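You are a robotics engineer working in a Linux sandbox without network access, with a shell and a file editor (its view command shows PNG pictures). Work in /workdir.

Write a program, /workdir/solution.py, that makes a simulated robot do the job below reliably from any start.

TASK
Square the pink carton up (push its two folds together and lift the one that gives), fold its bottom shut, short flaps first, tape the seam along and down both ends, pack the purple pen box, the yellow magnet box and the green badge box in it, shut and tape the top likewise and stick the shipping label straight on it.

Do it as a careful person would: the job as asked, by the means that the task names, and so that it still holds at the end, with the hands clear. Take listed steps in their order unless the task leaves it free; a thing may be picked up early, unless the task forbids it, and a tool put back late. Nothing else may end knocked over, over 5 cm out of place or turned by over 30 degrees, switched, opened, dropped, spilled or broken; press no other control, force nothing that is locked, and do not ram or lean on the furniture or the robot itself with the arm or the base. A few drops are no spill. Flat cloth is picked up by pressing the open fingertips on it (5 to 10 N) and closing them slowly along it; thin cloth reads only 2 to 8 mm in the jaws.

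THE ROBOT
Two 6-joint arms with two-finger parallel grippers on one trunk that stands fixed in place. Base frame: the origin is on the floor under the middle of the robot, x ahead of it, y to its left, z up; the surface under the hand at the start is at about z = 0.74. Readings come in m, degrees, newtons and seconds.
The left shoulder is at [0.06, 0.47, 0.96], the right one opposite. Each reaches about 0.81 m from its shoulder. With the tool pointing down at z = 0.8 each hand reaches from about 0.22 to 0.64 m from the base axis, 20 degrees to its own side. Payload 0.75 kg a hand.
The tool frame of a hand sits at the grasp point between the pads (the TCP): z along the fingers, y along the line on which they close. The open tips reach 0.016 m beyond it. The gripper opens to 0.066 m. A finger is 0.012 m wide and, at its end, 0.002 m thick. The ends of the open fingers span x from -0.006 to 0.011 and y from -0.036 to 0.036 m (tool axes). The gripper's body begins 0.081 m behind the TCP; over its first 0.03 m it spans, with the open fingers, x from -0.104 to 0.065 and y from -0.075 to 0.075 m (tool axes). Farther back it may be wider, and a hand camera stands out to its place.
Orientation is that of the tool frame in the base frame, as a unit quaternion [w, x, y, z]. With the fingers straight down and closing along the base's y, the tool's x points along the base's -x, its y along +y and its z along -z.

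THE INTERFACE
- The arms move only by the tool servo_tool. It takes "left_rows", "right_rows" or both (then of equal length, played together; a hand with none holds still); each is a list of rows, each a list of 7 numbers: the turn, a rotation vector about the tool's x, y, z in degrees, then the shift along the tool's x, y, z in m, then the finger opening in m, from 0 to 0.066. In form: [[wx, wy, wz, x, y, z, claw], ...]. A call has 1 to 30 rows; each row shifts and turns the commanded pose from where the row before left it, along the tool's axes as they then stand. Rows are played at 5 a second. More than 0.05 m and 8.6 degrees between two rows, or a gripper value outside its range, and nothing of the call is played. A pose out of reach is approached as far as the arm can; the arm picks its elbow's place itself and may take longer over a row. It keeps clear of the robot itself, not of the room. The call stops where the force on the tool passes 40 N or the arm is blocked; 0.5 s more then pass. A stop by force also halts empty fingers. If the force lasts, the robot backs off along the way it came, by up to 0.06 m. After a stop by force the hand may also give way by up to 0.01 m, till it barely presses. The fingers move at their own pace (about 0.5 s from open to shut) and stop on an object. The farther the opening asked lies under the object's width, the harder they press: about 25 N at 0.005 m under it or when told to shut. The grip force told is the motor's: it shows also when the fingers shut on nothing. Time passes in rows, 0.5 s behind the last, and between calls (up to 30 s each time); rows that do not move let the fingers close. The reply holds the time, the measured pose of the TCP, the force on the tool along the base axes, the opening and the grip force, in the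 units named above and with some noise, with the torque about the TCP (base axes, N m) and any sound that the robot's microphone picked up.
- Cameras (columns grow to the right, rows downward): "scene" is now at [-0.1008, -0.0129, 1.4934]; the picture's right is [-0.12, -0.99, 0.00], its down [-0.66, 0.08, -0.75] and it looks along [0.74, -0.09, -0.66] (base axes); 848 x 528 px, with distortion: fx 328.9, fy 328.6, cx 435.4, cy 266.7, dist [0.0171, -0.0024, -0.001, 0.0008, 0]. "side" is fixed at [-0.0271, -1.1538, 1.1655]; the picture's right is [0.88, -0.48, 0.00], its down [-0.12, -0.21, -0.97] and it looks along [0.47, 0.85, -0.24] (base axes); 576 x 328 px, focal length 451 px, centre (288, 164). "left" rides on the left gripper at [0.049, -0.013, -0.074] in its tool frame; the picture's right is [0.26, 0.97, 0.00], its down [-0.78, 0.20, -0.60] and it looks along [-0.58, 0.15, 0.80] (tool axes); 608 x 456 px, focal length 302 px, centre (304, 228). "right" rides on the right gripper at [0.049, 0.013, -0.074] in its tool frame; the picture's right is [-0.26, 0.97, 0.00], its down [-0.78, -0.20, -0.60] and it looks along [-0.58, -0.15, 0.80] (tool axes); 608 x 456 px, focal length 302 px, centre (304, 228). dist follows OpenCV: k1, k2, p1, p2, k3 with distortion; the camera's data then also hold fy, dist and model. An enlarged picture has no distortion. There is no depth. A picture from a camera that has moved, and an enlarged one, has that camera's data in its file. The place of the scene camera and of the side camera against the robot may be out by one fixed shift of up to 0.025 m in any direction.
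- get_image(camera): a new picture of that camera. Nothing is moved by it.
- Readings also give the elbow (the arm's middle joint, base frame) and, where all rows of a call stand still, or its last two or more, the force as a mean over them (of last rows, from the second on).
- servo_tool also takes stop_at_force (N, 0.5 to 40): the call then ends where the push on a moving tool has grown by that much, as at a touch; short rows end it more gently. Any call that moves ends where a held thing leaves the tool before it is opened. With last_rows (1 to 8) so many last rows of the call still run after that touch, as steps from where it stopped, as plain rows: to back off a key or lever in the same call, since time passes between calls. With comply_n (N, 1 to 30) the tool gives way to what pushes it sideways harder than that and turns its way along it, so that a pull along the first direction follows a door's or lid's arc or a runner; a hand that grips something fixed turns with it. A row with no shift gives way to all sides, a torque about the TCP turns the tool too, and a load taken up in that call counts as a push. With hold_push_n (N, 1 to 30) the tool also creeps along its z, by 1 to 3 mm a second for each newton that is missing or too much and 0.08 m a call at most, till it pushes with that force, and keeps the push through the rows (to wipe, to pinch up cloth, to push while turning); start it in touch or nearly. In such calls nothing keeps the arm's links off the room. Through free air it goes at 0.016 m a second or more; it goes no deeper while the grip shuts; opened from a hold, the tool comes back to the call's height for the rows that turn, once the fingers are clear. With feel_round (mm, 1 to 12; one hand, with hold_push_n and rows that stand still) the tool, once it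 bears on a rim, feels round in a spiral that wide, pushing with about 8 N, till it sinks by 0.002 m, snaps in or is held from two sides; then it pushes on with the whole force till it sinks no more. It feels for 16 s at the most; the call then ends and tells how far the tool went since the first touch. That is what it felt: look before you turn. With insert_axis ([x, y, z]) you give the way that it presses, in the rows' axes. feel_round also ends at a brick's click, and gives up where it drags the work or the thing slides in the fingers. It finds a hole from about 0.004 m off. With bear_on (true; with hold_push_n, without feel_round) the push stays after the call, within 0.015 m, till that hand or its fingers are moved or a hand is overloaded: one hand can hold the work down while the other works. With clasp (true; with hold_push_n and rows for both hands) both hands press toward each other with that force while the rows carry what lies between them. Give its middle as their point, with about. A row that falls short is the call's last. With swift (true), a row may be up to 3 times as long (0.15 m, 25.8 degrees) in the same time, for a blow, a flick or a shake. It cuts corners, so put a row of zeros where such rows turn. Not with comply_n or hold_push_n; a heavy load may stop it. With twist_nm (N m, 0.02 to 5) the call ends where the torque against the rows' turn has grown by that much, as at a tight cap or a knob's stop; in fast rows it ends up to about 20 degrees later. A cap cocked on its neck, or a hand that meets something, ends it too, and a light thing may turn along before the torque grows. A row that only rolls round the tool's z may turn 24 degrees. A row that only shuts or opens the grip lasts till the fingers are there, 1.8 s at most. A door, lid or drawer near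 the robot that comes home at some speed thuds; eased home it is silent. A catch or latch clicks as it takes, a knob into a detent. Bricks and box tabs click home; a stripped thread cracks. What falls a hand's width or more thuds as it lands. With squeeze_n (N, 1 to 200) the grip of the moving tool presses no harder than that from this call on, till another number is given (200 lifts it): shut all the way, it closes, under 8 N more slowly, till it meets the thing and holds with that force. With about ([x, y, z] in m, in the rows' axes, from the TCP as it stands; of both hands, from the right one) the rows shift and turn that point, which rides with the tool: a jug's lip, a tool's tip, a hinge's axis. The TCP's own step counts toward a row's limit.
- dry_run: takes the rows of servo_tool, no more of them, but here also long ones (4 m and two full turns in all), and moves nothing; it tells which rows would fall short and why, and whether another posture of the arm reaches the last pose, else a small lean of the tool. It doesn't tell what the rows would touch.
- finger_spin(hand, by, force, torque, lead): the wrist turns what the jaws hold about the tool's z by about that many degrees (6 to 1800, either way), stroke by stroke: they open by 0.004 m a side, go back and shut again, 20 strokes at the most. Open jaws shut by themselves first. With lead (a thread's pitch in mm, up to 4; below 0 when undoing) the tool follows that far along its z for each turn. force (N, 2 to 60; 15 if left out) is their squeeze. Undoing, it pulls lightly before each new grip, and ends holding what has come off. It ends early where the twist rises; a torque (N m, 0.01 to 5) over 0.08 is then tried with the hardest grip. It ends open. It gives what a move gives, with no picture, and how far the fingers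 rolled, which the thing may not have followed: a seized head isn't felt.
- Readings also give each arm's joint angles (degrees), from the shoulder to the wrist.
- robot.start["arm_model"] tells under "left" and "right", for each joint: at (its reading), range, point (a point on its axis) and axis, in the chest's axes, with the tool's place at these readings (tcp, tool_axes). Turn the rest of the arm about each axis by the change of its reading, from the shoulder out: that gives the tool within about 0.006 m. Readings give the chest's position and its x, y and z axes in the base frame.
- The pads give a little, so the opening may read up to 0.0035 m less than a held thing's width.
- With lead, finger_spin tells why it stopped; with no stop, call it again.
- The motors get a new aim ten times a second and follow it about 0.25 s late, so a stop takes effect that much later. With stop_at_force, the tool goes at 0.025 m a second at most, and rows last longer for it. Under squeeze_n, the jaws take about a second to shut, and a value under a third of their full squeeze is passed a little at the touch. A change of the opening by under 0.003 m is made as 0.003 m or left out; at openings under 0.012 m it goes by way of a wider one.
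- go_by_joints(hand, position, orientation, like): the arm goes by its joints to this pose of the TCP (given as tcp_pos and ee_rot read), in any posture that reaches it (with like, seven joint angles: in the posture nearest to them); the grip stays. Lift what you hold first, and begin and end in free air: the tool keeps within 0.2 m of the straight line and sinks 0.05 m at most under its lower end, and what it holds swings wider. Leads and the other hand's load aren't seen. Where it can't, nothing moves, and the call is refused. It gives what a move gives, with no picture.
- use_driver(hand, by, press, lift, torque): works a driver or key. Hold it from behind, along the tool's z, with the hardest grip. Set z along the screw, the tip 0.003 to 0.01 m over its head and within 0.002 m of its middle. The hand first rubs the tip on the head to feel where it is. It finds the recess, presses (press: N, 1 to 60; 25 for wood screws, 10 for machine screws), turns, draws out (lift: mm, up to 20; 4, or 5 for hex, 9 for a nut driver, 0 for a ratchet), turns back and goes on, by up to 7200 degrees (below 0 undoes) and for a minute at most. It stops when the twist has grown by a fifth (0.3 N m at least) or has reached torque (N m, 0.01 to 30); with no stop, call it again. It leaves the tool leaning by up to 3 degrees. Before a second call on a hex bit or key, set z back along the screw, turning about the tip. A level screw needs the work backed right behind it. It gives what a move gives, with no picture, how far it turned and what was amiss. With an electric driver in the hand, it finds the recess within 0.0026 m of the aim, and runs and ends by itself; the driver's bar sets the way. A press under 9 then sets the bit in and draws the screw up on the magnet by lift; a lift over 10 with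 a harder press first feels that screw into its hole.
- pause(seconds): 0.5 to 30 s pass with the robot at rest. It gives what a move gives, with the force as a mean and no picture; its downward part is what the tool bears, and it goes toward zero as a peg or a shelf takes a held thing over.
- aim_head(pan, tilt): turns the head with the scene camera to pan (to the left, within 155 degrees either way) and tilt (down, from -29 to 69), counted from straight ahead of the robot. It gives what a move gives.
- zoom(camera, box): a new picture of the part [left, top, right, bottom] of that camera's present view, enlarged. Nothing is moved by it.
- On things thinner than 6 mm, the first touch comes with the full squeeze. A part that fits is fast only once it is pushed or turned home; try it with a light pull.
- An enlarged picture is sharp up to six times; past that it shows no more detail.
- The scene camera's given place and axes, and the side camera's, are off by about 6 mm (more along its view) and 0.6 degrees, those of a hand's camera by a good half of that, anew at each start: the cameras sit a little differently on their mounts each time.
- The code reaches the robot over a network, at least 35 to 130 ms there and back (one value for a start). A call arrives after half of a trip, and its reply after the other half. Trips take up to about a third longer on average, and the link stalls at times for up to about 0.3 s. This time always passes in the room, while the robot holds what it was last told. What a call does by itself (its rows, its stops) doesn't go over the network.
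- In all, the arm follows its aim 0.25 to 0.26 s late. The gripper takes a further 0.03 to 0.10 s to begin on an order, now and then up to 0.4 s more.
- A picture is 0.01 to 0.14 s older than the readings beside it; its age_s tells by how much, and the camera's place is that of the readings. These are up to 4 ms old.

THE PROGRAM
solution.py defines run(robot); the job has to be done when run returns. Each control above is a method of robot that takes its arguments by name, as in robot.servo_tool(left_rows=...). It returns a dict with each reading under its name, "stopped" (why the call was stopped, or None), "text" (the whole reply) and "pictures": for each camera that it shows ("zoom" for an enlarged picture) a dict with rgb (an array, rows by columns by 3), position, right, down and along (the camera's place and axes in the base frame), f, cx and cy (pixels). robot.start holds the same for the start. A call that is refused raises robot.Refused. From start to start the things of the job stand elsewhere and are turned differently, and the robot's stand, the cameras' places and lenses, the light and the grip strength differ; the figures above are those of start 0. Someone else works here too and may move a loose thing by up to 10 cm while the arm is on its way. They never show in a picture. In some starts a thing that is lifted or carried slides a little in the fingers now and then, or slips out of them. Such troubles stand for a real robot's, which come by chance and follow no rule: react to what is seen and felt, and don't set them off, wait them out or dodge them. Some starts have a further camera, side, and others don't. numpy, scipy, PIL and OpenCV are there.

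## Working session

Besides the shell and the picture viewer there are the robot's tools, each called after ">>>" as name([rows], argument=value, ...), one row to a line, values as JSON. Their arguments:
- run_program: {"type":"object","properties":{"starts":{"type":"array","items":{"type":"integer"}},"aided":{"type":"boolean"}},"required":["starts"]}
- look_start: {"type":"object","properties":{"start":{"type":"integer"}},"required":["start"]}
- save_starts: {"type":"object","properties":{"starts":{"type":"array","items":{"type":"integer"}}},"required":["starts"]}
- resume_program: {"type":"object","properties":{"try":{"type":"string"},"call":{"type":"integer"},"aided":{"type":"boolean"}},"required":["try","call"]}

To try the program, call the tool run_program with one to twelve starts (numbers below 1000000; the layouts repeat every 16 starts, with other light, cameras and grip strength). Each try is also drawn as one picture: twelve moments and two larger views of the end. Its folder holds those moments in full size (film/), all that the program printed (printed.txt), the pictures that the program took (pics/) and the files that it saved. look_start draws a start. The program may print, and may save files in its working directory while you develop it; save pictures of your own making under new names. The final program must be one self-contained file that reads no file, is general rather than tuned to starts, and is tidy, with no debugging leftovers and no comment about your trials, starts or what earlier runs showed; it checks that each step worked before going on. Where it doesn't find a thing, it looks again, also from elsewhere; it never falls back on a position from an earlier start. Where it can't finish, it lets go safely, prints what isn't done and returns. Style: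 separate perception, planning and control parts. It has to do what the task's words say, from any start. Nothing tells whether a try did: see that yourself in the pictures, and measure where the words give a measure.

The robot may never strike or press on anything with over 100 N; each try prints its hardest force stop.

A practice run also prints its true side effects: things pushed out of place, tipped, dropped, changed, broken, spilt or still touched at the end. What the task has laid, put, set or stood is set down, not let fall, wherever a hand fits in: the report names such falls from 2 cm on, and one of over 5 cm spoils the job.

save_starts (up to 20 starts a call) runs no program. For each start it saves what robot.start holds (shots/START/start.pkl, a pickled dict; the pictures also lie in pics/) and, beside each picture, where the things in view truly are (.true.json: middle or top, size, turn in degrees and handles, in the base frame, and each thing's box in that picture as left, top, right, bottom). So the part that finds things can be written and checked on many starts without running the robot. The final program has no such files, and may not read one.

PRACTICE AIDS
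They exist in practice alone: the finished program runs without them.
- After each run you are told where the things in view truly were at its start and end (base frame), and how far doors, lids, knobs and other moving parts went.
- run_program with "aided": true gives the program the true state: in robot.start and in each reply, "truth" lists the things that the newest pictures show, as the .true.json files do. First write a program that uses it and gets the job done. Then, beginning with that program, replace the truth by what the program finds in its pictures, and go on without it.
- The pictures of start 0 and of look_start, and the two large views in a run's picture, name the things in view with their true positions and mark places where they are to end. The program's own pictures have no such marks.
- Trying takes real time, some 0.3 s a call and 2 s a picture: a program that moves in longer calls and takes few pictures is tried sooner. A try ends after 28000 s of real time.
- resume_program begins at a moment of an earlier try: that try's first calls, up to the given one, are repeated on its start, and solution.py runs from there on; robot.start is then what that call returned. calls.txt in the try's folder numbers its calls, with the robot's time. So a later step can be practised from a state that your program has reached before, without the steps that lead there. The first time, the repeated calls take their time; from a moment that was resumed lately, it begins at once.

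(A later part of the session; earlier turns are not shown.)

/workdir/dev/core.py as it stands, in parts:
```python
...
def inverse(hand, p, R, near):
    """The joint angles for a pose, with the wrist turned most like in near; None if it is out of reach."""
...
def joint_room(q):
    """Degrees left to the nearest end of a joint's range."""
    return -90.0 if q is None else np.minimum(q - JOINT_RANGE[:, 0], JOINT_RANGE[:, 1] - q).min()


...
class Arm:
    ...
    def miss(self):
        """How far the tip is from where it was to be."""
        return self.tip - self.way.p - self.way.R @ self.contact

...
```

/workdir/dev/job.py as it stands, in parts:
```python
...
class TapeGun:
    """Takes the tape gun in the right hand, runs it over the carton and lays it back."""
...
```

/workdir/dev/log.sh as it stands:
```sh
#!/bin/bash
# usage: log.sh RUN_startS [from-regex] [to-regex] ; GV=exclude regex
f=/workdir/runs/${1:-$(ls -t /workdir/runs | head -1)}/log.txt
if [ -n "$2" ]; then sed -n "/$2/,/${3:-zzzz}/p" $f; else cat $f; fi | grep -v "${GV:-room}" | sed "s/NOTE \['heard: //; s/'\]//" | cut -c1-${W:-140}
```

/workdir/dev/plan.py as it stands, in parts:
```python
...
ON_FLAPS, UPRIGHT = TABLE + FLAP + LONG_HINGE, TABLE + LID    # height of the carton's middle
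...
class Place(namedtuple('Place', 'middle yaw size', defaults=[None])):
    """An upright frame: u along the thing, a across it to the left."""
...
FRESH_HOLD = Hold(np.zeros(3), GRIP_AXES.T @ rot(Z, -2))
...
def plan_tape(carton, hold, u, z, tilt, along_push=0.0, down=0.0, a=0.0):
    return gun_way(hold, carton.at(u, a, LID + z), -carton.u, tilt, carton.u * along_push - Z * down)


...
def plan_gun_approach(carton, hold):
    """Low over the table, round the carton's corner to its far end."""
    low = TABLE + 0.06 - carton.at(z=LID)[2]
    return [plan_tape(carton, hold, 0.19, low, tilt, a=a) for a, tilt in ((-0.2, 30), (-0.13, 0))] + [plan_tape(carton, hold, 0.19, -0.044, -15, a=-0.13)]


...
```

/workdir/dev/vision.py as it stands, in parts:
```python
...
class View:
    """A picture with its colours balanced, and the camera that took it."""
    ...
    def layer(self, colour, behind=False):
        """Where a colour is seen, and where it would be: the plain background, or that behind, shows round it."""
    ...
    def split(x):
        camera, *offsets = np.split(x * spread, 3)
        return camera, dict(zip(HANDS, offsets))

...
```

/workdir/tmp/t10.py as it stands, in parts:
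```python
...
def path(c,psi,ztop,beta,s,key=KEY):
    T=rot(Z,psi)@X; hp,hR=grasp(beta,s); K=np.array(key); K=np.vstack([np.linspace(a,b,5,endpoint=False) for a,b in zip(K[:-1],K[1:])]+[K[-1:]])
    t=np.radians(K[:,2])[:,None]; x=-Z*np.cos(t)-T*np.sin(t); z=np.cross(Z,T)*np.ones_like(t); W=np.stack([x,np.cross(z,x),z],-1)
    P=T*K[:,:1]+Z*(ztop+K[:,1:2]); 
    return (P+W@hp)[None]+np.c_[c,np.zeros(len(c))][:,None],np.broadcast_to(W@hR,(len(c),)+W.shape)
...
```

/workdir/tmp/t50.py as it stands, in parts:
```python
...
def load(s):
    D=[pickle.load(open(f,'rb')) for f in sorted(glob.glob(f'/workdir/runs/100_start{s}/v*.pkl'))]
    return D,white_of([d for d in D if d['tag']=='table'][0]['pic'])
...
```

>>> run_program(starts=[42,43,44,45,46,47], aided=true)

```text
start 42: the program ran to its end; ended at 958 s after 520 calls; force stops 0; side effects: none; picture: runs/115_start42/film.png
truly, at the start (base frame, m): pink carton middle [0.475, -0.117, 0.742], turned -93.0 degrees; purple pen box middle [0.463, 0.152, 0.755], turned -2.0 degrees; pink carton inside top [0.431, -0.114, 0.828], turned -93.0 degrees; yellow magnet box middle [0.415, 0.081, 0.756], turned -1.0 degrees; green badge box middle [0.445, 0.248, 0.758], turned -98.0 degrees; shipping label middle [0.624, 0.174, 0.815], turned -111.0 degrees; pink carton left bottom flap middle [0.387, -0.077, 0.749], turned to 0.0 degrees (shut 90.0, open 0.0); pink carton front bottom flap middle [0.382, -0.112, 0.742], turned to 0.0 degrees (shut 90.0, open 0.0); pink carton back bottom flap middle [0.373, -0.282, 0.752], turned to 0.0 degrees (shut 90.0, open 0.0); pink carton left wall middle [0.477, -0.082, 0.749], turned to 2.0 degrees (shut 90.0, open 0.0); pink carton right bottom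 flap middle [0.375, -0.317, 0.745], turned to -0.0 degrees (shut 90.0, open 0.0); pink carton back wall middle [0.467, -0.286, 0.752], turned to 178.0 degrees (shut 90.0, open 0.0); pink carton right wall middle [0.465, -0.322, 0.745], turned to 2.0 degrees (shut 90.0, open 0.0); pink carton left top flap middle [0.567, -0.086, 0.749], turned to 0.0 degrees (shut 90.0, open 0.0); pink carton front top flap middle [0.569, -0.121, 0.742], turned to 0.0 degrees (shut 90.0, open 0.0); pink carton back top flap middle [0.561, -0.291, 0.752], turned to 0.0 degrees (shut 90.0, open 0.0)
truly, at the end (base frame, m): pink carton middle [0.343, -0.19, 0.876], turned -24.0 degrees; purple pen box middle [0.463, 0.345, 0.755], turned -15.0 degrees; pink carton inside top [0.379, -0.111, 0.921], turned -24.0 degrees; yellow magnet box middle [0.499, 0.421, 0.756], turned -15.0 degrees; green badge box middle [0.445, 0.248, 0.758], turned -98.0 degrees; shipping label middle [0.624, 0.174, 0.815], turned -111.0 degrees; pink carton front bottom flap middle [0.361, -0.151, 0.927], turned to 90.3 degrees (shut 90.0, open 0.0); teal tape gun middle [0.486, -0.516, 0.769], turned 9.0 degrees; pink carton right bottom flap middle [0.454, -0.144, 0.918], turned to 96.8 degrees (shut 90.0, open 0.0); pink carton right wall middle [0.493, -0.163, 0.876], turned to 87.8 degrees (shut 90.0, open 0.0); pink carton front top flap middle [0.343, -0.19, 0.783], turned to 0.0 degrees (shut 90.0, open 0.0); pink carton left bottom flap middle [0.309, -0.081, 0.922], turned to 91.4 degrees (shut 90.0, open 0.0); pink carton back bottom flap middle [0.403, -0.074, 0.927], turned to 90.4 degrees (shut 90.0, open 0.0)
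truly, parts that move: pink carton left bottom flap turns from 90 (shut) to 0 (open) degrees: 0 at the start, 0 to 149.2 on the way, 91.4 at the end; pink carton front bottom flap turns from 90 (shut) to 0 (open) degrees: 0 at the start, -40.9 to 90.3 on the way, 90.3 at the end; pink carton back bottom flap turns from 90 (shut) to 0 (open) degrees: 0 at the start, -39.7 to 90.4 on the way, 90.4 at the end; pink carton left wall turns from 90 (shut) to 0 (open) degrees: 2 at the start, 2 to 135 on the way, 87.8 at the end; pink carton right bottom flap turns from 90 (shut) to 0 (open) degrees: -0 at the start, -0 to 158.8 on the way, 96.8 at the end; pink carton back wall turns from 90 (shut) to 0 (open) degrees: 178 at the start, 45 to 178 on the way, 92.2 at the end; pink carton right wall turns from 90 (shut) to 0 (open) degrees: 2 at the start, 2 to 135 on the way, 87.8 at the end; pink carton left top flap turns from 90 (shut) to 0 (open) degrees: 0 at the start, 0 to 0 on the way, 0 at the end
Setback: the tape has torn
Setback: the tape has torn
Setback: the tape has torn
Setback: the tape does not take on the near end
Setback: the tape has torn
TROUBLE seal the seam is not taped
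MARK long5 call 484 t 886

start 43: the program ran to its end; ended at 558 s after 335 calls; force stops 0; side effects: none; picture: runs/115_start43/film.png
truly, at the start (base frame, m): pink carton middle [0.461, -0.084, 0.742], turned -97.0 degrees; purple pen box middle [0.489, 0.245, 0.755], turned -160.0 degrees; pink carton inside top [0.417, -0.079, 0.828], turned -97.0 degrees; yellow magnet box middle [0.353, 0.112, 0.756], turned 101.0 degrees; green badge box middle [0.497, 0.152, 0.758], turned 174.0 degrees; shipping label middle [0.648, 0.115, 0.815], turned -118.0 degrees; pink carton front bottom flap middle [0.368, -0.073, 0.742], turned to 0.0 degrees (shut 90.0, open 0.0); pink carton back bottom flap middle [0.347, -0.241, 0.752], turned to 0.0 degrees (shut 90.0, open 0.0); pink carton left bottom flap middle [0.376, -0.038, 0.749], turned to 0.0 degrees (shut 90.0, open 0.0); pink carton right bottom flap middle [0.346, -0.277, 0.745], turned to -0.0 degrees (shut 90.0, open 0.0); pink carton back wall middle [0.44, -0.253, 0.752], turned to 178.0 degrees (shut 90.0, open 0.0); pink carton left wall middle [0.466, -0.05, 0.749], turned to 2.0 degrees (shut 90.0, open 0.0); pink carton front top flap middle [0.554, -0.096, 0.742], turned to 0.0 degrees (shut 90.0, open 0.0); pink carton left top flap middle [0.555, -0.061, 0.749], turned to 0.0 degrees (shut 90.0, open 0.0); pink carton back top flap middle [0.533, -0.265, 0.752], turned to 0.0 degrees (shut 90.0, open 0.0); label feeder middle [0.671, 0.103, 0.777], turned -118.0 degrees
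truly, at the end (base frame, m): pink carton middle [0.352, -0.17, 0.876], turned -25.0 degrees; purple pen box middle [0.502, 0.272, 0.755], turned 165.0 degrees; pink carton inside top [0.389, -0.091, 0.921], turned -25.0 degrees; yellow magnet box middle [0.382, 0.398, 0.756], turned 166.0 degrees; green badge box middle [0.501, 0.374, 0.758], turned 166.0 degrees; shipping label middle [0.648, 0.115, 0.815], turned -118.0 degrees; pink carton front bottom flap middle [0.367, -0.139, 0.953], turned to 53.4 degrees (shut 90.0, open 0.0); teal tape gun middle [0.494, -0.516, 0.769], turned 10.0 degrees; pink carton right bottom flap middle [0.464, -0.124, 0.918], turned to 96.6 degrees (shut 90.0, open 0.0); pink carton right wall middle [0.502, -0.144, 0.876], turned to 87.7 degrees (shut 90.0, open 0.0); pink carton front top flap middle [0.352, -0.17, 0.783], turned to -0.5 degrees (shut 90.0, open 0.0); pink carton left bottom flap middle [0.32, -0.061, 0.922], turned to 91.2 degrees (shut 90.0, open 0.0)
truly, parts that move: pink carton front bottom flap turns from 90 (shut) to 0 (open) degrees: 0 at the start, -39.3 to 90.3 on the way, 53.4 at the end; pink carton back bottom flap turns from 90 (shut) to 0 (open) degrees: 0 at the start, -42.4 to 90.4 on the way, 53.5 at the end; pink carton left bottom flap turns from 90 (shut) to 0 (open) degrees: 0 at the start, 0 to 149.8 on the way, 91.2 at the end; pink carton right bottom flap turns from 90 (shut) to 0 (open) degrees: -0 at the start, -0 to 158.5 on the way, 96.6 at the end; pink carton back wall turns from 90 (shut) to 0 (open) degrees: 178 at the start, 45 to 178 on the way, 92.3 at the end; pink carton left wall turns from 90 (shut) to 0 (open) degrees: 2 at the start, 2 to 135 on the way, 87.7 at the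 end; pink carton front top flap turns from 90 (shut) to 0 (open) degrees: 0 at the start, -4.2 to 0.9 on the way, -0.5 at the end; pink carton left top flap turns from 90 (shut) to 0 (open) degrees: 0 at the start, 0 to 0 on the way, -0 at the end
Setback: a long flap has sprung open
Setback: a long flap has sprung open
Setback: a long flap has sprung open
Setback: a long flap has sprung open
Setback: a long flap has sprung open
TROUBLE seal the seam is not taped
MARK work5 call 308 t 506

start 44: the program ran to its end; ended at 616 s after 358 calls; force stops 0; side effects: none; picture: runs/115_start44/film.png
truly, at the start (base frame, m): purple pen box middle [0.539, 0.237, 0.755], turned -154.0 degrees; pink carton inside top [0.43, -0.06, 0.828], turned -92.0 degrees; yellow magnet box middle [0.369, 0.138, 0.756], turned -79.0 degrees; green badge box middle [0.468, 0.104, 0.758], turned -174.0 degrees; shipping label middle [0.707, 0.169, 0.815], turned -59.0 degrees; pink carton front bottom flap middle [0.381, -0.059, 0.742], turned to 0.0 degrees (shut 90.0, open 0.0); pink carton left bottom flap middle [0.386, -0.024, 0.749], turned to 0.0 degrees (shut 90.0, open 0.0); pink carton back bottom flap middle [0.377, -0.229, 0.752], turned to 0.0 degrees (shut 90.0, open 0.0); pink carton left wall middle [0.476, -0.026, 0.749], turned to 2.0 degrees (shut 90.0, open 0.0); pink carton back wall middle [0.471, -0.231, 0.752], turned to 178.0 degrees (shut 90.0, open 0.0); pink carton left top flap middle [0.566, -0.029, 0.749], turned to 0.0 degrees (shut 90.0, open 0.0); pink carton front top flap middle [0.569, -0.064, 0.742], turned to 0.0 degrees (shut 90.0, open 0.0); pink carton back top flap middle [0.564, -0.234, 0.752], turned to 0.0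 degrees (shut 90.0, open 0.0)
truly, at the end (base frame, m): pink carton middle [0.381, -0.073, 0.792], turned 160.0 degrees; purple pen box middle [0.361, -0.015, 0.762], turned 159.0 degrees; pink carton inside top [0.411, 0.009, 0.748], turned 160.0 degrees; yellow magnet box middle [0.364, 0.061, 0.763], turned -20.0 degrees; green badge box middle [0.502, 0.348, 0.758], turned 165.0 degrees; shipping label middle [0.707, 0.169, 0.815], turned -59.0 degrees; teal tape gun middle [0.535, -0.466, 0.769], turned 8.0 degrees; pink carton back top flap middle [0.44, 0.108, 0.883], turned to -21.5 degrees (shut 90.0, open 0.0); pink carton front top flap middle [0.377, -0.085, 0.884], turned to -18.3 degrees (shut 90.0, open 0.0)
truly, parts that move: pink carton front bottom flap turns from 90 (shut) to 0 (open) degrees: 0 at the start, -40.6 to 90.3 on the way, 90.2 at the end; pink carton left bottom flap turns from 90 (shut) to 0 (open) degrees: 0 at the start, 0 to 148.9 on the way, 90.1 at the end; pink carton back bottom flap turns from 90 (shut) to 0 (open) degrees: 0 at the start, -42.8 to 90.4 on the way, 90.3 at the end; pink carton left wall turns from 90 (shut) to 0 (open) degrees: 2 at the start, 2 to 135 on the way, 87.7 at the end; pink carton back wall turns from 90 (shut) to 0 (open) degrees: 178 at the start, 45 to 178 on the way, 92.3 at the end; pink carton left top flap turns from 90 (shut) to 0 (open) degrees: 0 at the start, 0 to 0 on the way, -0 at the end; pink carton front top flap turns from 90 (shut) to 0 (open) degrees: 0 at the start, -40.3 to 3.8 on the way, -18.3 at the end; pink carton back top flap turns from 90 (shut) to 0 (open) degrees: 0 at the start, -46 to 3.5 on the way, -21.5 at the end
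TROUBLE yellow the yellow box is not to be seen
MARK purple call 329 t 582

start 45: the program ran to its end; ended at 936 s after 525 calls; force stops 0; side effects: none; picture: runs/115_start45/film.png
truly, at the start (base frame, m): pink carton middle [0.47, -0.055, 0.742], turned -90.0 degrees; purple pen box middle [0.456, 0.25, 0.755], turned 31.0 degrees; pink carton inside top [0.425, -0.055, 0.828], turned -90.0 degrees; yellow magnet box middle [0.355, 0.136, 0.756], turned 7.0 degrees; green badge box middle [0.515, 0.128, 0.758], turned -87.0 degrees; shipping label middle [0.6, 0.17, 0.815], turned -90.0 degrees; pink carton front bottom flap middle [0.376, -0.055, 0.742], turned to 0.0 degrees (shut 90.0, open 0.0); pink carton left bottom flap middle [0.38, -0.02, 0.749], turned to 0.0 degrees (shut 90.0, open 0.0); pink carton back bottom flap middle [0.376, -0.225, 0.752], turned to 0.0 degrees (shut 90.0, open 0.0); pink carton left wall middle [0.47, -0.02, 0.749], turned to 2.0 degrees (shut 90.0, open 0.0); pink carton back wall middle [0.47, -0.225, 0.752], turned to 178.0 degrees (shut 90.0, open 0.0); pink carton left top flap middle [0.56, -0.02, 0.749], turned to 0.0 degrees (shut 90.0, open 0.0); pink carton front top flap middle [0.564, -0.055, 0.742], turned to 0.0 degrees (shut 90.0, open 0.0); pink carton back top flap middle [0.564, -0.225, 0.752], turned to 0.0 degrees (shut 90.0, open 0.0); label feeder middle [0.626, 0.17, 0.777], turned -90.0 degrees
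truly, at the end (base frame, m): pink carton middle [0.373, -0.178, 0.792], turned 161.0 degrees; purple pen box middle [0.353, -0.12, 0.762], turned -21.0 degrees; pink carton inside top [0.401, -0.096, 0.748], turned 161.0 degrees; yellow magnet box middle [0.357, -0.043, 0.763], turned -19.0 degrees; green badge box middle [0.429, -0.063, 0.764], turned -19.0 degrees; shipping label middle [0.385, -0.13, 0.846], turned -109.0 degrees; teal tape gun middle [0.493, -0.466, 0.769], turned 10.0 degrees; pink carton front top flap middle [0.387, -0.137, 0.843], turned to 90.2 degrees (shut 90.0, open 0.0)
truly, parts that move: pink carton front bottom flap turns from 90 (shut) to 0 (open) degrees: 0 at the start, -40 to 90.3 on the way, 90 at the end; pink carton left bottom flap turns from 90 (shut) to 0 (open) degrees: 0 at the start, 0 to 148.1 on the way, 89.7 at the end; pink carton back bottom flap turns from 90 (shut) to 0 (open) degrees: 0 at the start, -42.9 to 90.4 on the way, 90 at the end; pink carton left wall turns from 90 (shut) to 0 (open) degrees: 2 at the start, 2 to 135 on the way, 87.7 at the end; pink carton back wall turns from 90 (shut) to 0 (open) degrees: 178 at the start, 45 to 178 on the way, 92.3 at the end; pink carton left top flap turns from 90 (shut) to 0 (open) degrees: 0 at the start, -0.1 to 158.2 on the way, 96.5 at the end; pink carton front top flap turns from 90 (shut) to 0 (open) degrees: 0 at the start, -43.8 to 90.4 on the way, 90.2 at the end; pink carton back top flap turns from 90 (shut) to 0 (open) degrees: 0 at the start, -45.7 to 90.3 on the way, 90.2 at the end
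/workdir/dev/cart.py:17: UserWarning: Optimal rotation is not uniquely or poorly defined for the given sets of vectors.
  R=Rot.align_vectors(B-B.mean(0),A-A.mean(0))[0].as_matrix(); c=B.mean(0)-R@A.mean(0)
MARK tidy_gun call 525 t 936

start 46: the program ran to its end; ended at 1080 s after 588 calls; force stops 0; side effects: none; picture: runs/115_start46/film.png
truly, at the start (base frame, m): pink carton middle [0.505, -0.141, 0.742], turned -89.0 degrees; purple pen box middle [0.379, 0.194, 0.755], turned -136.0 degrees; pink carton inside top [0.46, -0.142, 0.828], turned -89.0 degrees; yellow magnet box middle [0.391, 0.042, 0.756], turned -74.0 degrees; green badge box middle [0.498, 0.21, 0.758], turned -166.0 degrees; shipping label middle [0.623, 0.123, 0.815], turned -118.0 degrees; pink carton front bottom flap middle [0.411, -0.142, 0.742], turned to 0.0 degrees (shut 90.0, open 0.0); pink carton left bottom flap middle [0.415, -0.107, 0.749], turned to 0.0 degrees (shut 90.0, open 0.0); pink carton back bottom flap middle [0.413, -0.312, 0.752], turned to 0.0 degrees (shut 90.0, open 0.0); pink carton left wall middle [0.504, -0.106, 0.749], turned to 2.0 degrees (shut 90.0, open 0.0); pink carton right bottom flap middle [0.417, -0.347, 0.745], turned to -0.0 degrees (shut 90.0, open 0.0); pink carton back wall middle [0.507, -0.311, 0.752], turned to 178.0 degrees (shut 90.0, open 0.0); pink carton left top flap middle [0.594, -0.105, 0.749], turned to 0.0 degrees (shut 90.0, open 0.0); pink carton front top flap middle [0.599, -0.14, 0.742], turned to 0.0 degrees (shut 90.0, open 0.0); pink carton back top flap middle [0.6, -0.31, 0.752], turned to 0.0 degrees (shut 90.0, open 0.0); label feeder middle [0.646, 0.111, 0.777], turned -118.0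 degrees
truly, at the end (base frame, m): pink carton middle [0.371, -0.177, 0.792], turned 161.0 degrees; purple pen box middle [0.352, -0.118, 0.762], turned 161.0 degrees; pink carton inside top [0.399, -0.095, 0.748], turned 161.0 degrees; yellow magnet box middle [0.356, -0.044, 0.763], turned -20.0 degrees; green badge box middle [0.427, -0.069, 0.764], turned -20.0 degrees; shipping label middle [0.382, -0.133, 0.845], turned -109.0 degrees; teal tape gun middle [0.486, -0.518, 0.769], turned 9.0 degrees; pink carton front top flap middle [0.385, -0.136, 0.843], turned to 90.3 degrees (shut 90.0, open 0.0)
truly, parts that move: pink carton front bottom flap turns from 90 (shut) to 0 (open) degrees: 0 at the start, -35.2 to 90.3 on the way, 90 at the end; pink carton left bottom flap turns from 90 (shut) to 0 (open) degrees: 0 at the start, 0 to 147.3 on the way, 89.7 at the end; pink carton back bottom flap turns from 90 (shut) to 0 (open) degrees: 0 at the start, -40.3 to 90.4 on the way, 90 at the end; pink carton left wall turns from 90 (shut) to 0 (open) degrees: 2 at the start, 2 to 135 on the way, 87.7 at the end; pink carton right bottom flap turns from 90 (shut) to 0 (open) degrees: -0 at the start, -0 to 158.8 on the way, 89.7 at the end; pink carton back wall turns from 90 (shut) to 0 (open) degrees: 178 at the start, 45 to 178 on the way, 92.3 at the end; pink carton left top flap turns from 90 (shut) to 0 (open) degrees: 0 at the start, 0 to 158.5 on the way, 96.8 at the end; pink carton front top flap turns from 90 (shut) to 0 (open) degrees: 0 at the start, -41.3 to 90.4 on the way, 90.3 at the end
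/workdir/dev/cart.py:17: UserWarning: Optimal rotation is not uniquely or poorly defined for the given sets of vectors.
  R=Rot.align_vectors(B-B.mean(0),A-A.mean(0))[0].as_matrix(); c=B.mean(0)-R@A.mean(0)
Setback: the green box has moved
Setback: a long flap has sprung open
Setback: a long flap has sprung open
MARK tidy_gun call 588 t 1080

start 47: the program ran to its end; ended at 987 s after 536 calls; force stops 0; side effects: none; picture: runs/115_start47/film.png
truly, at the start (base frame, m): pink carton middle [0.47, -0.105, 0.742], turned -90.0 degrees; purple pen box middle [0.453, 0.189, 0.755], turned 16.0 degrees; pink carton inside top [0.425, -0.105, 0.828], turned -90.0 degrees; yellow magnet box middle [0.379, 0.06, 0.756], turned 91.0 degrees; green badge box middle [0.477, 0.059, 0.758], turned 7.0 degrees; shipping label middle [0.6, 0.12, 0.815], turned -90.0 degrees; pink carton left bottom flap middle [0.38, -0.07, 0.749], turned to 0.0 degrees (shut 90.0, open 0.0); pink carton front bottom flap middle [0.376, -0.105, 0.742], turned to 0.0 degrees (shut 90.0, open 0.0); pink carton back bottom flap middle [0.376, -0.275, 0.752], turned to 0.0 degrees (shut 90.0, open 0.0); pink carton left wall middle [0.47, -0.07, 0.749], turned to 2.0 degrees (shut 90.0, open 0.0); pink carton right bottom flap middle [0.38, -0.31, 0.745], turned to -0.0 degrees (shut 90.0, open 0.0); pink carton back wall middle [0.47, -0.275, 0.752], turned to 178.0 degrees (shut 90.0, open 0.0); pink carton left top flap middle [0.56, -0.07, 0.749], turned to 0.0 degrees (shut 90.0, open 0.0); pink carton front top flap middle [0.564, -0.105, 0.742], turned to 0.0 degrees (shut 90.0, open 0.0); pink carton back top flap middle [0.564, -0.275, 0.752], turned to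 0.0 degrees (shut 90.0, open 0.0); label feeder middle [0.626, 0.12, 0.777], turned -90.0 degrees
truly, at the end (base frame, m): pink carton middle [0.357, -0.187, 0.792], turned 156.0 degrees; purple pen box middle [0.341, -0.129, 0.762], turned -24.0 degrees; pink carton inside top [0.392, -0.108, 0.748], turned 156.0 degrees; yellow magnet box middle [0.349, -0.053, 0.763], turned 156.0 degrees; green badge box middle [0.416, -0.08, 0.764], turned -24.0 degrees; shipping label middle [0.372, -0.141, 0.845], turned -114.0 degrees; teal tape gun middle [0.488, -0.506, 0.769], turned 14.0 degrees; pink carton front top flap middle [0.374, -0.148, 0.843], turned to 90.1 degrees (shut 90.0, open 0.0); pink carton left top flap middle [0.461, -0.139, 0.834], turned to 96.5 degrees (shut 90.0, open 0.0)
truly, parts that move: pink carton left bottom flap turns from 90 (shut) to 0 (open) degrees: 0 at the start, 0 to 144.6 on the way, 89.7 at the end; pink carton front bottom flap turns from 90 (shut) to 0 (open) degrees: 0 at the start, -39.9 to 90.3 on the way, 90 at the end; pink carton back bottom flap turns from 90 (shut) to 0 (open) degrees: 0 at the start, -42 to 90.4 on the way, 90 at the end; pink carton left wall turns from 90 (shut) to 0 (open) degrees: 2 at the start, 2 to 135 on the way, 87.9 at the end; pink carton right bottom flap turns from 90 (shut) to 0 (open) degrees: -0 at the start, -0 to 159.2 on the way, 89.7 at the end; pink carton back wall turns from 90 (shut) to 0 (open) degrees: 178 at the start, 45 to 178 on the way, 92.1 at the end; pink carton left top flap turns from 90 (shut) to 0 (open) degrees: 0 at the start, -0.1 to 158 on the way, 96.5 at the end; pink carton front top flap turns from 90 (shut) to 0 (open) degrees: 0 at the start,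 -43.4 to 90.4 on the way, 90.1 at the end
Setback: stopped in row 3 (left hand): the held thing left the tool; the commanded pose is now the measured one
MARK tidy_gun call 536 t 986
```

```bash
cd /workdir; W=150 GV='room\|gun misfit' dev/log.sh 115_start42 "MARK long " "MARK long3" | sed 's/0000000*[0-9]//g; s/\(\.[0-9]\)[0-9]\{6,\}/\1/g' | head -90
```

```text
MARK long call 207 t 330
   gun gripped   R [ 444 -536  749] miss [0 0 0] F [0 0 3] gap 22.4 call 214
   roll (0.162,-0.044,-15) miss [1 2 3] track [ 0 -5  0] F [-4 -3 -4] gap 22 call 217 
   held [-0.  0.] 0.26
   roll (0.162,-0.044,-15) miss [-1  3  2] track [ 0 -5  0] F [-4 -2 -3] gap 22 call 219 
   NOTE rip
   roll (0.136,-0.011,-22,-5,2) miss [-15   4  -3] track [ 0 -5  0] F [ 0 -2 -4] gap 24 call 221 
   roll (0.134,0.03,-5,-1,-0.5) miss [-4  2 -5] track [ 0 -5  0] F [ 4  3 -4] gap 22 call 222 
   roll (0.108,0.028,9.9,-0.5,0,0.0) miss [-1  2 -3] track [0 0 0] F [ 2  3 -5] gap 22 call 223 
   held [0. 3.] 0.16
   NOTE snap, rip
   roll (0.1,0.012,15.9,-0.5,6,0.0) miss [2 0 1] track [0 0 0] F [2 2 5] gap 22 call 225 
   NOTE rip
   gun laid      R [ 436 -536  750] miss [1 1 1] F [1 1 4] gap 22.0 call 233
Setback: the tape has torn
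     true setback call 237 [ 385 -117  876] hd -24 e [0. 0. 1.] th 88 bb:54 fb:53 lb:91 rb:97
   call 240   carton [0.048] [ 387. -115.] [-24.  87.  50.  56.  85.  88.]
     true  [ 385 -117  876] hd -24 e [0. 0. 1.] th 88 bb:54 fb:53 lb:91 rb:97
   tape 1
   call 242   carton [0.048] [ 387. -115.] [-24.  87.  50.  54.  85.  88.]
     true  [ 385 -117  876] hd -24 e [0. 0. 1.] th 88 bb:54 fb:53 lb:91 rb:97
   call 244   carton [0.049] [ 388. -115.] [-24.  86.  50.  54.  85.  87.]
     true  [ 385 -117  876] hd -24 e [0. 0. 1.] th 88 bb:54 fb:53 lb:91 rb:97
MARK work2 call 244 t 400
   first flap    L [416 -34 959] miss [-6 -7  1] F [ 0  0 -1] gap 39.9 call 250
   first flap    R [ 353 -133  932] miss [-5  0  1] F [-3 -3 15] gap 39.5 call 250
   call 251   carton [0.028] [ 388. -112.] [-25.  88.  43.  90.  85.  87.]
     true  [ 387 -113  876] hd -25 e [ 0. -0.  1.] th 88 bb:54 bt:4 fb:90 lb:91 rb:97
   second flap   L [396 -83 934] miss [0 0 2] F [ 3 -3 10] gap 39.9 call 253
   second flap   R [ 354 -131  933] miss [-4  2  2] F [-1  0 12] gap 39.5 call 253
   call 255   carton [0.011] [ 388. -111.] [-25.  89.  90.  91.  85.  87.]
     true  [ 388 -112  876] hd -24 e [ 0. -0.  1.] th 88 bb:90 bt:5 fb:90 ft:-2 lb:92 rb:97
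   straddle      L [320 -80 934] miss [0 0 0] F [ 0  0 15] gap 65.7 call 260
   call 261   carton [0.03] [ 387. -112.] [-24.  88.  92.  93.  85.  87.]
     true  [ 386 -115  876] hd -25 e [0. 0. 1.] th 88 bb:90 bt:3 fb:90 lb:92 rb:97
MARK long2 call 261 t 441
   gun gripped   R [ 440 -533  750] miss [-1 -1  0] F [0 0 5] gap 22.4 call 268
   roll (0.162,-0.044,-15) miss [-2  2  4] track [ 0 -5  0] F [-4 -3 -4] gap 22 call 271 
   held [-0.  0.] 0.25
   roll (0.162,-0.044,-15) miss [-2  2  4] track [ 0 -5  0] F [-3 -1 -4] gap 22 call 273 
   roll (0.136,-0.011,-22,-5,2) miss [-16   5  -3] track [ 0 -5  0] F [-1 -2 -3] gap 24 call 275 
   roll (0.162,-0.02,-15) miss [ 1 -3  2] track [ 0 -5  0] F [-3 -2 -4] gap 22 call 276 
   roll (0.162,-0.044,-15) miss [3 0 3] track [-7 -5  0] F [ 1  0 -3] gap 22 call 277 
   held [-0.  3.] 0.27
   roll (0.162,-0.044,-15) miss [-1  0 -4] track [-7 -5  0] F [-2 -1 -6] gap 22 call 279 
   roll (0.136,-0.011,-22,-5,2) miss [-15   2  -1] track [-7 -5  0] F [ 0 -2 -4] gap 25 call 281 
   roll (0.162,-0.02,-15) miss [-1 -4  4] track [-7 -5  0] F [-3 -2 -5] gap 22 call 282 
   roll (0.162,-0.044,-15) miss [ 4 -4  4] track [-14  -5   0] F [ 0  0 -3] gap 22 call 283 
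   held [0. 3.] 0.3
   roll (0.162,-0.044,-15) miss [ 3 -4 -2] track [-14  -5   0] F [-2 -1 -6] gap 22 call 285 
   NOTE rip
   roll (0.136,-0.011,-22,-5,2) miss [-16   8   0] track [-14  -5   0] F [ 0 -2 -4] gap 26 call 287 
   roll (0.134,0.03,-5,-1,-0.5) miss [-8  4  3] track [-14  -5   0] F [ 4  2 -3] gap 22 call 288 
   roll (0.108,0.028,9.9,-0.5,0,0.0) miss [-5  2  0] track [-14   0   0] F [ 4  3 -4] gap 22 call 289 
   held [0. 2.] 0.27
   NOTE snap, rip
   roll (0.1,0.012,15.9,-0.5,6,0.0) miss [ 1  4 12] track [-14   0   0] F [0 0 5] gap 22 call 291 
   NOTE rip
   gun laid      R [ 437 -537  749] miss [2 0 0] F [ 3  0 -2] gap 22.4 call 299
Setback: the tape has torn
     true setback call 303 [ 382 -117  876] hd -25 e [0. 0. 1.] th 88 bb:54 fb:53 lb:91 rb:97
   call 306   carton [0.049] [ 384. -114.] [-25.  87.  51.  56.  85.  87.]
     true  [ 382 -117  876] hd -25 e [0. 0. 1.] th 88 bb:54 fb:53 lb:91 rb:97
   tape 3
   call 308   carton [0.049] [ 384. -114.] [-25.  87.  51.  55.  85.  87.]
     true  [ 382 -117  876] hd -25 e [0. 0. 1.] th 88 bb:54 fb:53 lb:91 rb:97
   call 310   carton [0.05] [ 385. -115.] [-25.  87.  47.  55.  85.  87.]
     true  [ 382 -117  876] hd -25 e [0. 0. 1.] th 88 bb:54 fb:53 lb:91 rb:97
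MARK work3 call 310 t 532
   first flap    L [415 -33 961] miss [-5 -5  3] F [1 0 0] gap 39.9 call 316
   first flap    R [ 352 -133  933] miss [-2  0  2] F [-3 -2 16] gap 40.3 call 316
   call 317   carton [0.033] [ 385. -112.] [-25.  87.  42.  90.  85.  87.]
     true  [ 384 -114  876] hd -25 e [ 0. -0.  1.] th 88 bb:54 bt:4 fb:90 lb:91 rb:97
   second flap   L [394 -83 935] miss [1 1 3] F [ 3 -3 10] gap 39.9 call 319
   second flap   R [ 353 -131  933] miss [-2  2  2] F [-1  0 14] gap 40.3 call 319
   call 321   carton [0.009] [ 385. -112.] [-25.  89.  91.  91.  85.  87.]
     true  [ 385 -113  876] hd -25 e [0. 0. 1.] th 88 bb:90 bt:5 fb:90 lb:92 rb:97
   straddle      L [315 -80 933] miss [-2  0 -1] F [ 0  2 15] gap 66.1 call 326
   call 327   carton [0.037] [ 384. -113.] [-25.  88.  94.  92.  85.  86.]
     true  [ 383 -115  876] hd -25 e [ 0. -0.  1.] th 88 bb:90 bt:2 fb:90 lb:92 rb:97
MARK long3 call 327 t 573
```

```bash
cd /workdir; W=150 GV='room\|gun misfit' dev/log.sh 115_start43 "MARK work " "MARK work3"; echo; echo == 44; W=150 GV='room\|gun misfit' dev/log.sh 115_start44 "MARK purple"
```

```text
MARK work call 200 t 315
   first flap    L [428 -15 960] miss [-1 -1  2] F [-1  2  1] gap 40.4 call 206
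   first flap    R [ 363 -119  936] miss [-2  0  5] F [-5 -4 17] gap 39.7 call 206
   call 207   carton [0.014] [ 393. -104.] [-22.  87. -12.  90.  85.  31.]
     true  [ 394 -105  876] hd -23 e [ 0. -0.  1.] th 88 bb:-11 bt:3 fb:90 lb:91 rb:97
   second flap   L [399 -76 938] miss [-1 -1  6] F [ 1 -1 10] gap 40.3 call 209
   second flap   R [ 365 -117  937] miss [0 2 6] F [-2 -2 16] gap 39.7 call 209
   call 211   carton [0.019] [ 393. -104.] [-22.  88.  91.  90.  85.  31.]
     true  [ 394 -103  876] hd -23 e [-0.  0.  1.] th 88 bb:90 bt:4 fb:90 lb:92 rb:97
   straddle      L [323 -77 937] miss [-1 -2  3] F [ 0  0 16] gap 66.0 call 216
   call 217   carton [0.043] [ 394. -105.] [-22.  86.  51.  90.  85.  52.]
     true  [ 393 -105  876] hd -23 e [ 0. -0.  1.] th 88 bb:90 bt:3 fb:90 lb:92 rb:97
Setback: a long flap has sprung open
     true setback call 218 [ 393 -105  876] hd -23 e [-0.  0.  1.] th 88 bb:90 bt:3 fb:90 lb:92 rb:97
   call 223   carton [0.033] [ 392. -104.] [-23.  87.  52.  55.  85.  50.]
     true  [ 391 -103  876] hd -24 e [ 0. -0.  1.] th 90 bb:53 fb:53 lb:91 rb:97
   tape 00000000000000000000000000000000000000000000000000000000
   call 225   carton [0.032] [ 392. -104.] [-23.  87.  51.  54.  85.  49.]
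     true  [ 391 -103  876] hd -24 e [ 0. -0.  1.] th 90 bb:53 fb:53 lb:91 rb:97
   call 227   carton [0.032] [ 393. -104.] [-23.  88.  53.  55.  85.  46.]
     true  [ 391 -103  876] hd -24 e [ 0. -0.  1.] th 90 bb:53 fb:53 lb:91 rb:97
MARK work2 call 227 t 362
   first flap    L [419 -22 959] miss [-5 -6  1] F [-2  1  1] gap 40.0 call 233
   first flap    R [ 359 -121  936] miss [-5  2  5] F [-4 -2 17] gap 39.4 call 233
   call 234   carton [0.017] [ 393. -101.] [-23.  88.  48.  90.  85.  47.]
     true  [ 394 -100  876] hd -23 e [0. 0. 1.] th 88 bb:53 bt:5 fb:90 lb:91 rb:97
   second flap   L [400 -71 937] miss [1 1 5] F [ 2 -2 10] gap 40.0 call 236
   second flap   R [ 359 -119  936] miss [-4  4  5] F [-1  0 16] gap 39.4 call 236
   call 238   carton [0.022] [ 393. -100.] [-24.  89.  89.  90.  85.  30.]
     true  [395 -97 876] hd -23 e [0. 0. 1.] th 88 bb:90 bt:6 fb:90 ft:-3 lb:92 rb:97
   straddle      L [325 -70 937] miss [ 1 -1  3] F [ 0  0 16] gap 66.0 call 243
   call 244   carton [0.033] [ 393. -101.] [-23.  87.  52.  90.  85.  52.]
     true  [ 393 -101  876] hd -23 e [0. 0. 1.] th 88 bb:90 bt:4 fb:90 lb:92 rb:97
Setback: a long flap has sprung open
     true setback call 245 [ 393 -101  876] hd -23 e [-0.  0.  1.] th 88 bb:90 bt:4 fb:90 lb:92 rb:97
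   call 250   carton [0.028] [ 391. -101.] [-23.  87.  52.  55.  85.  48.]
     true  [ 391 -101  876] hd -25 e [ 0. -0.  1.] th 90 bb:54 fb:53 lb:91 rb:97
   tape 00000000000000000000000000000000000000000000000000000000
   call 252   carton [0.03] [ 392. -101.] [-23.  87.  51.  54.  85.  47.]
     true  [ 391 -101  876] hd -25 e [ 0. -0.  1.] th 90 bb:54 fb:53 lb:91 rb:97
   call 254   carton [0.03] [ 392. -101.] [-23.  87.  52.  54.  85.  45.]
     true  [ 391 -101  876] hd -25 e [ 0. -0.  1.] th 90 bb:54 fb:53 lb:91 rb:97
MARK work3 call 254 t 410

== 44
MARK purple call 329 t 582
   call 330   carton [0.017] [409.  12.] [-19.  90. -21. -19.  -1.  -1.]
     true  [407  10 792] hd 162 e [-0. -0. -1.] th 90 bt:-22 ft:-18
   box yellow Place(middle=array([0.42 , 0.397, 0.756]), yaw=-14.43411212142749, size=[0.075, 0.05, 0.032]) again [-0. -0.  0.] 0 -7 0
   box gripped   L [418 398 752] miss [-2  0 -2] F [0 0 1] gap 49.1 call 339
   box in        L [367  61 766] miss [ 0  0 -2] F [0 0 0] gap 49.1 call 342
   call 346   carton [0.017] [409.  12.] [-19.  90. -21. -19.  -1.  -1.]
     true  [407  10 792] hd 162 e [-0. -0. -1.] th 90 bt:-22 ft:-18
TROUBLE yellow the yellow box is not to be seen
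```

```bash
cd /workdir; cat > tmp/t91.py <<'E'
import re,sys,glob
for f in sorted(sum((glob.glob(f'/workdir/runs/{r}*/log.txt') for r in sys.argv[1:]),[])):
    note=''; out=[]
    for l in open(f):
        if 'NOTE' in l: note+=''.join(w[0] for w in re.findall('rip|snap',l)); continue
        m=re.match(r'\s*roll \((.*?)\) miss \[(.*?)\] track \[(.*?)\].*gap (\d+)',l)
        if 'gun gripped' in l: out.append('\n  ')
        if m:
            st=eval(m.group(1)); miss=m.group(2).split(); tr=m.group(3).split()
            if 0.13<st[0]<0.14 and st[1]<0: out.append(f'W[{tr[0]},m{miss[0]},g{m.group(4)}]{note}')
            elif 0.13<st[0]<0.14: out.append('up:'+note)
            elif 0.09<st[0]<0.11 and st[1]<0.02: out.append(f'L[z{miss[2]}]{note}')
            elif note and st[0]>0.1: out.append('air:'+note)
            elif st[0]<-0.13 and st[1]<0 and len(st)>3: out.append(('N' if st[1]>-0.033 else 'D' if st[2]>50 else 'c')+f'{m.group(4) if st[2]>50 else ""}{note}')
            elif 's' in note: out.append(f'!{st[0]}{note}')
        if 'Setback' in l and ('tape' in l or 'roller' in l or 'blade' in l): out.append('<<'+l[9:40].strip())
        note=''
    print(f.split('/')[3],' '.join(out))
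E
python3 tmp/t91.py 113 115; cat > tmp/t92.py <<'E'
import sys; sys.path.insert(0,'/workdir/dev')
from job import *
for H in (ON_FLAPS,UPRIGHT):
  for front,yaw in ((0.39,-23),(0.41,-16),(0.41,-30),(0.435,-20),(0.435,-28)):
    goal=Place(np.array([front,-0.105,H]),yaw)
    r=[]
    for tilt in (-22,-30,-38,-45):
        w=plan_gun_approach(goal,FRESH_HOLD)+[plan_tape(goal,FRESH_HOLD,0.162,-0.044,-15),plan_tape(goal,FRESH_HOLD,0.15,-0.04,tilt),plan_tape(goal,FRESH_HOLD,0.136,-0.04,tilt,-5,2)]
        q=inverse('right',w[0].p,w[0].R,np.array(TapeGun.POSTURE)); rooms=[]
        for x in w:
            q=inverse('right',x.p,x.R,q) if q is not None else None; rooms.append(joint_room(q))
        r.append((round(min(rooms[-2:])),None if q is None else np.round(q).astype(int).tolist()))
    print(H,front,yaw,r[0],r[2],[a for a,_ in r])
E
python3 tmp/t92.py
```

```text
113_start37 
   W[0,m-11,g24]rr up: L[z5]r N23 N24 N24 N25r D25 c c c c c <<the blade does not cut 
   W[5,m-11,g23]rsrsr up: L[z4]r N22 N23 N23r D24sr c cs
113_start38 
   W[0,m-10,g23]rr up: L[z2]r N22 N22r D23r c c cs 
   W[5,m-10,g22]rr up:r L[z1]r N23r D24rsr c cs
113_start39 
   W[0,m-8,g22]rr up: L[z1]r N22r D23r c c cs 
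   W[5,m-9,g22]rsrsrr up:r L[z1]r N22r D23r c c cs
115_start42 
   W[0,m-15,g24]r up: L[z1]sr <<the tape has torn 
   W[0,m-16,g24] W[-7,m-15,g25] W[-14,m-16,g26]r up: L[z12]sr <<the tape has torn 
   W[0,m-17,g24] W[-7,m-17,g25] W[-14,m-16,g25]r up: L[z12]sr <<the tape has torn 
   W[0,m-15,g24] W[-7,m-14,g24] W[-14,m-14,g25] W[-21,m-14,g26]r up:r L[z17]r N24 N25 N25 N26 N26 N26 <<the tape does not take on the n 
   W[0,m-15,g24]r up: L[z1]sr <<the tape has torn
115_start43 
115_start44 
   W[0,m-7,g23]rr up: L[z-2]r N22r D23r c c cs
115_start45 
   W[0,m-9,g23]rr up: L[z-2]r N23r D24r c c cs 
   W[5,m-11,g23]rsrsr up:r L[z-1]r N22r D23r c c cs
115_start46 
   W[0,m-9,g22]rr up: L[z2]r N22r D23r c c cs 
   W[5,m-15,g23]rsrsr up:r L[z2]r N22r D23rsr c c cs
115_start47 
   W[0,m-8,g22]rr up: L[z-4]r N22r D23r c c cs 
   W[5,m-9,g23]rr up:r L[z-5]r N22r D23r c c cs
0.8765 0.39 -23 (36, [11, 32, 83, -72, -60, 86]) (26, [8, 42, 73, -74, -61, 102]) [36, 31, 26, 22]
0.8765 0.41 -16 (24, [12, 43, 63, -80, -63, 97]) (10, [10, 55, 46, -82, -64, 117]) [24, 17, 10, -2]
0.8765 0.41 -30 (39, [9, 29, 88, -67, -56, 81]) (30, [6, 38, 79, -69, -58, 97]) [39, 34, 30, 26]
0.8765 0.435 -20 (23, [11, 44, 61, -79, -60, 98]) (9, [8, 56, 44, -82, -61, 118]) [23, 16, 9, -10]
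0.8765 0.435 -28 (32, [9, 35, 77, -72, -56, 88]) (22, [7, 45, 66, -74, -58, 105]) [32, 27, 22, 18]
0.7935 0.39 -23 (28, [11, 40, 86, -66, -64, 74]) (18, [8, 50, 74, -69, -64, 92]) [28, 23, 18, 13]
0.7935 0.41 -16 (17, [12, 50, 66, -75, -65, 86]) (3, [10, 63, 48, -78, -65, 107]) [17, 11, 3, -6]
0.7935 0.41 -30 (31, [9, 38, 91, -61, -61, 69]) (21, [6, 47, 80, -64, -62, 86]) [31, 26, 21, 17]
0.7935 0.435 -20 (16, [11, 51, 65, -73, -63, 86]) (2, [8, 64, 46, -78, -63, 108]) [16, 10, 2, -10]
0.7935 0.435 -28 (25, [9, 43, 80, -65, -60, 76]) (14, [7, 53, 67, -68, -61, 94]) [25, 20, 14, 9]
```

```bash
cd /workdir; cat > tmp/t93.py <<'E'
import sys,pickle; sys.path.insert(0,'/workdir/dev')
from vision import *
from PIL import Image
ims=[]
for f in sys.argv[1:]:
    d=pickle.load(open(f,'rb')); v=View(d['pic'],d['white'],d['cam']); m,k=v.layer('pink')
    a=d['pic']['rgb'].copy(); b=np.zeros_like(a); b[...,0]=m*255; b[...,1]=k*90; b[...,2]=v.masks['yellow']*255
    ims.append(np.vstack([a,b]))
h=min(i.shape[0] for i in ims); im=Image.fromarray(np.hstack([cv2.resize(i,(i.shape[1]*h//i.shape[0],h)) for i in ims])); im.thumbnail((1700,900)); im.save('/workdir/tmp/s.png')
E
python3 tmp/t93.py runs/115_start43/v217.pkl runs/115_start43/v223.pkl runs/115_start44/v346.pkl
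```

```text
(no output)
```

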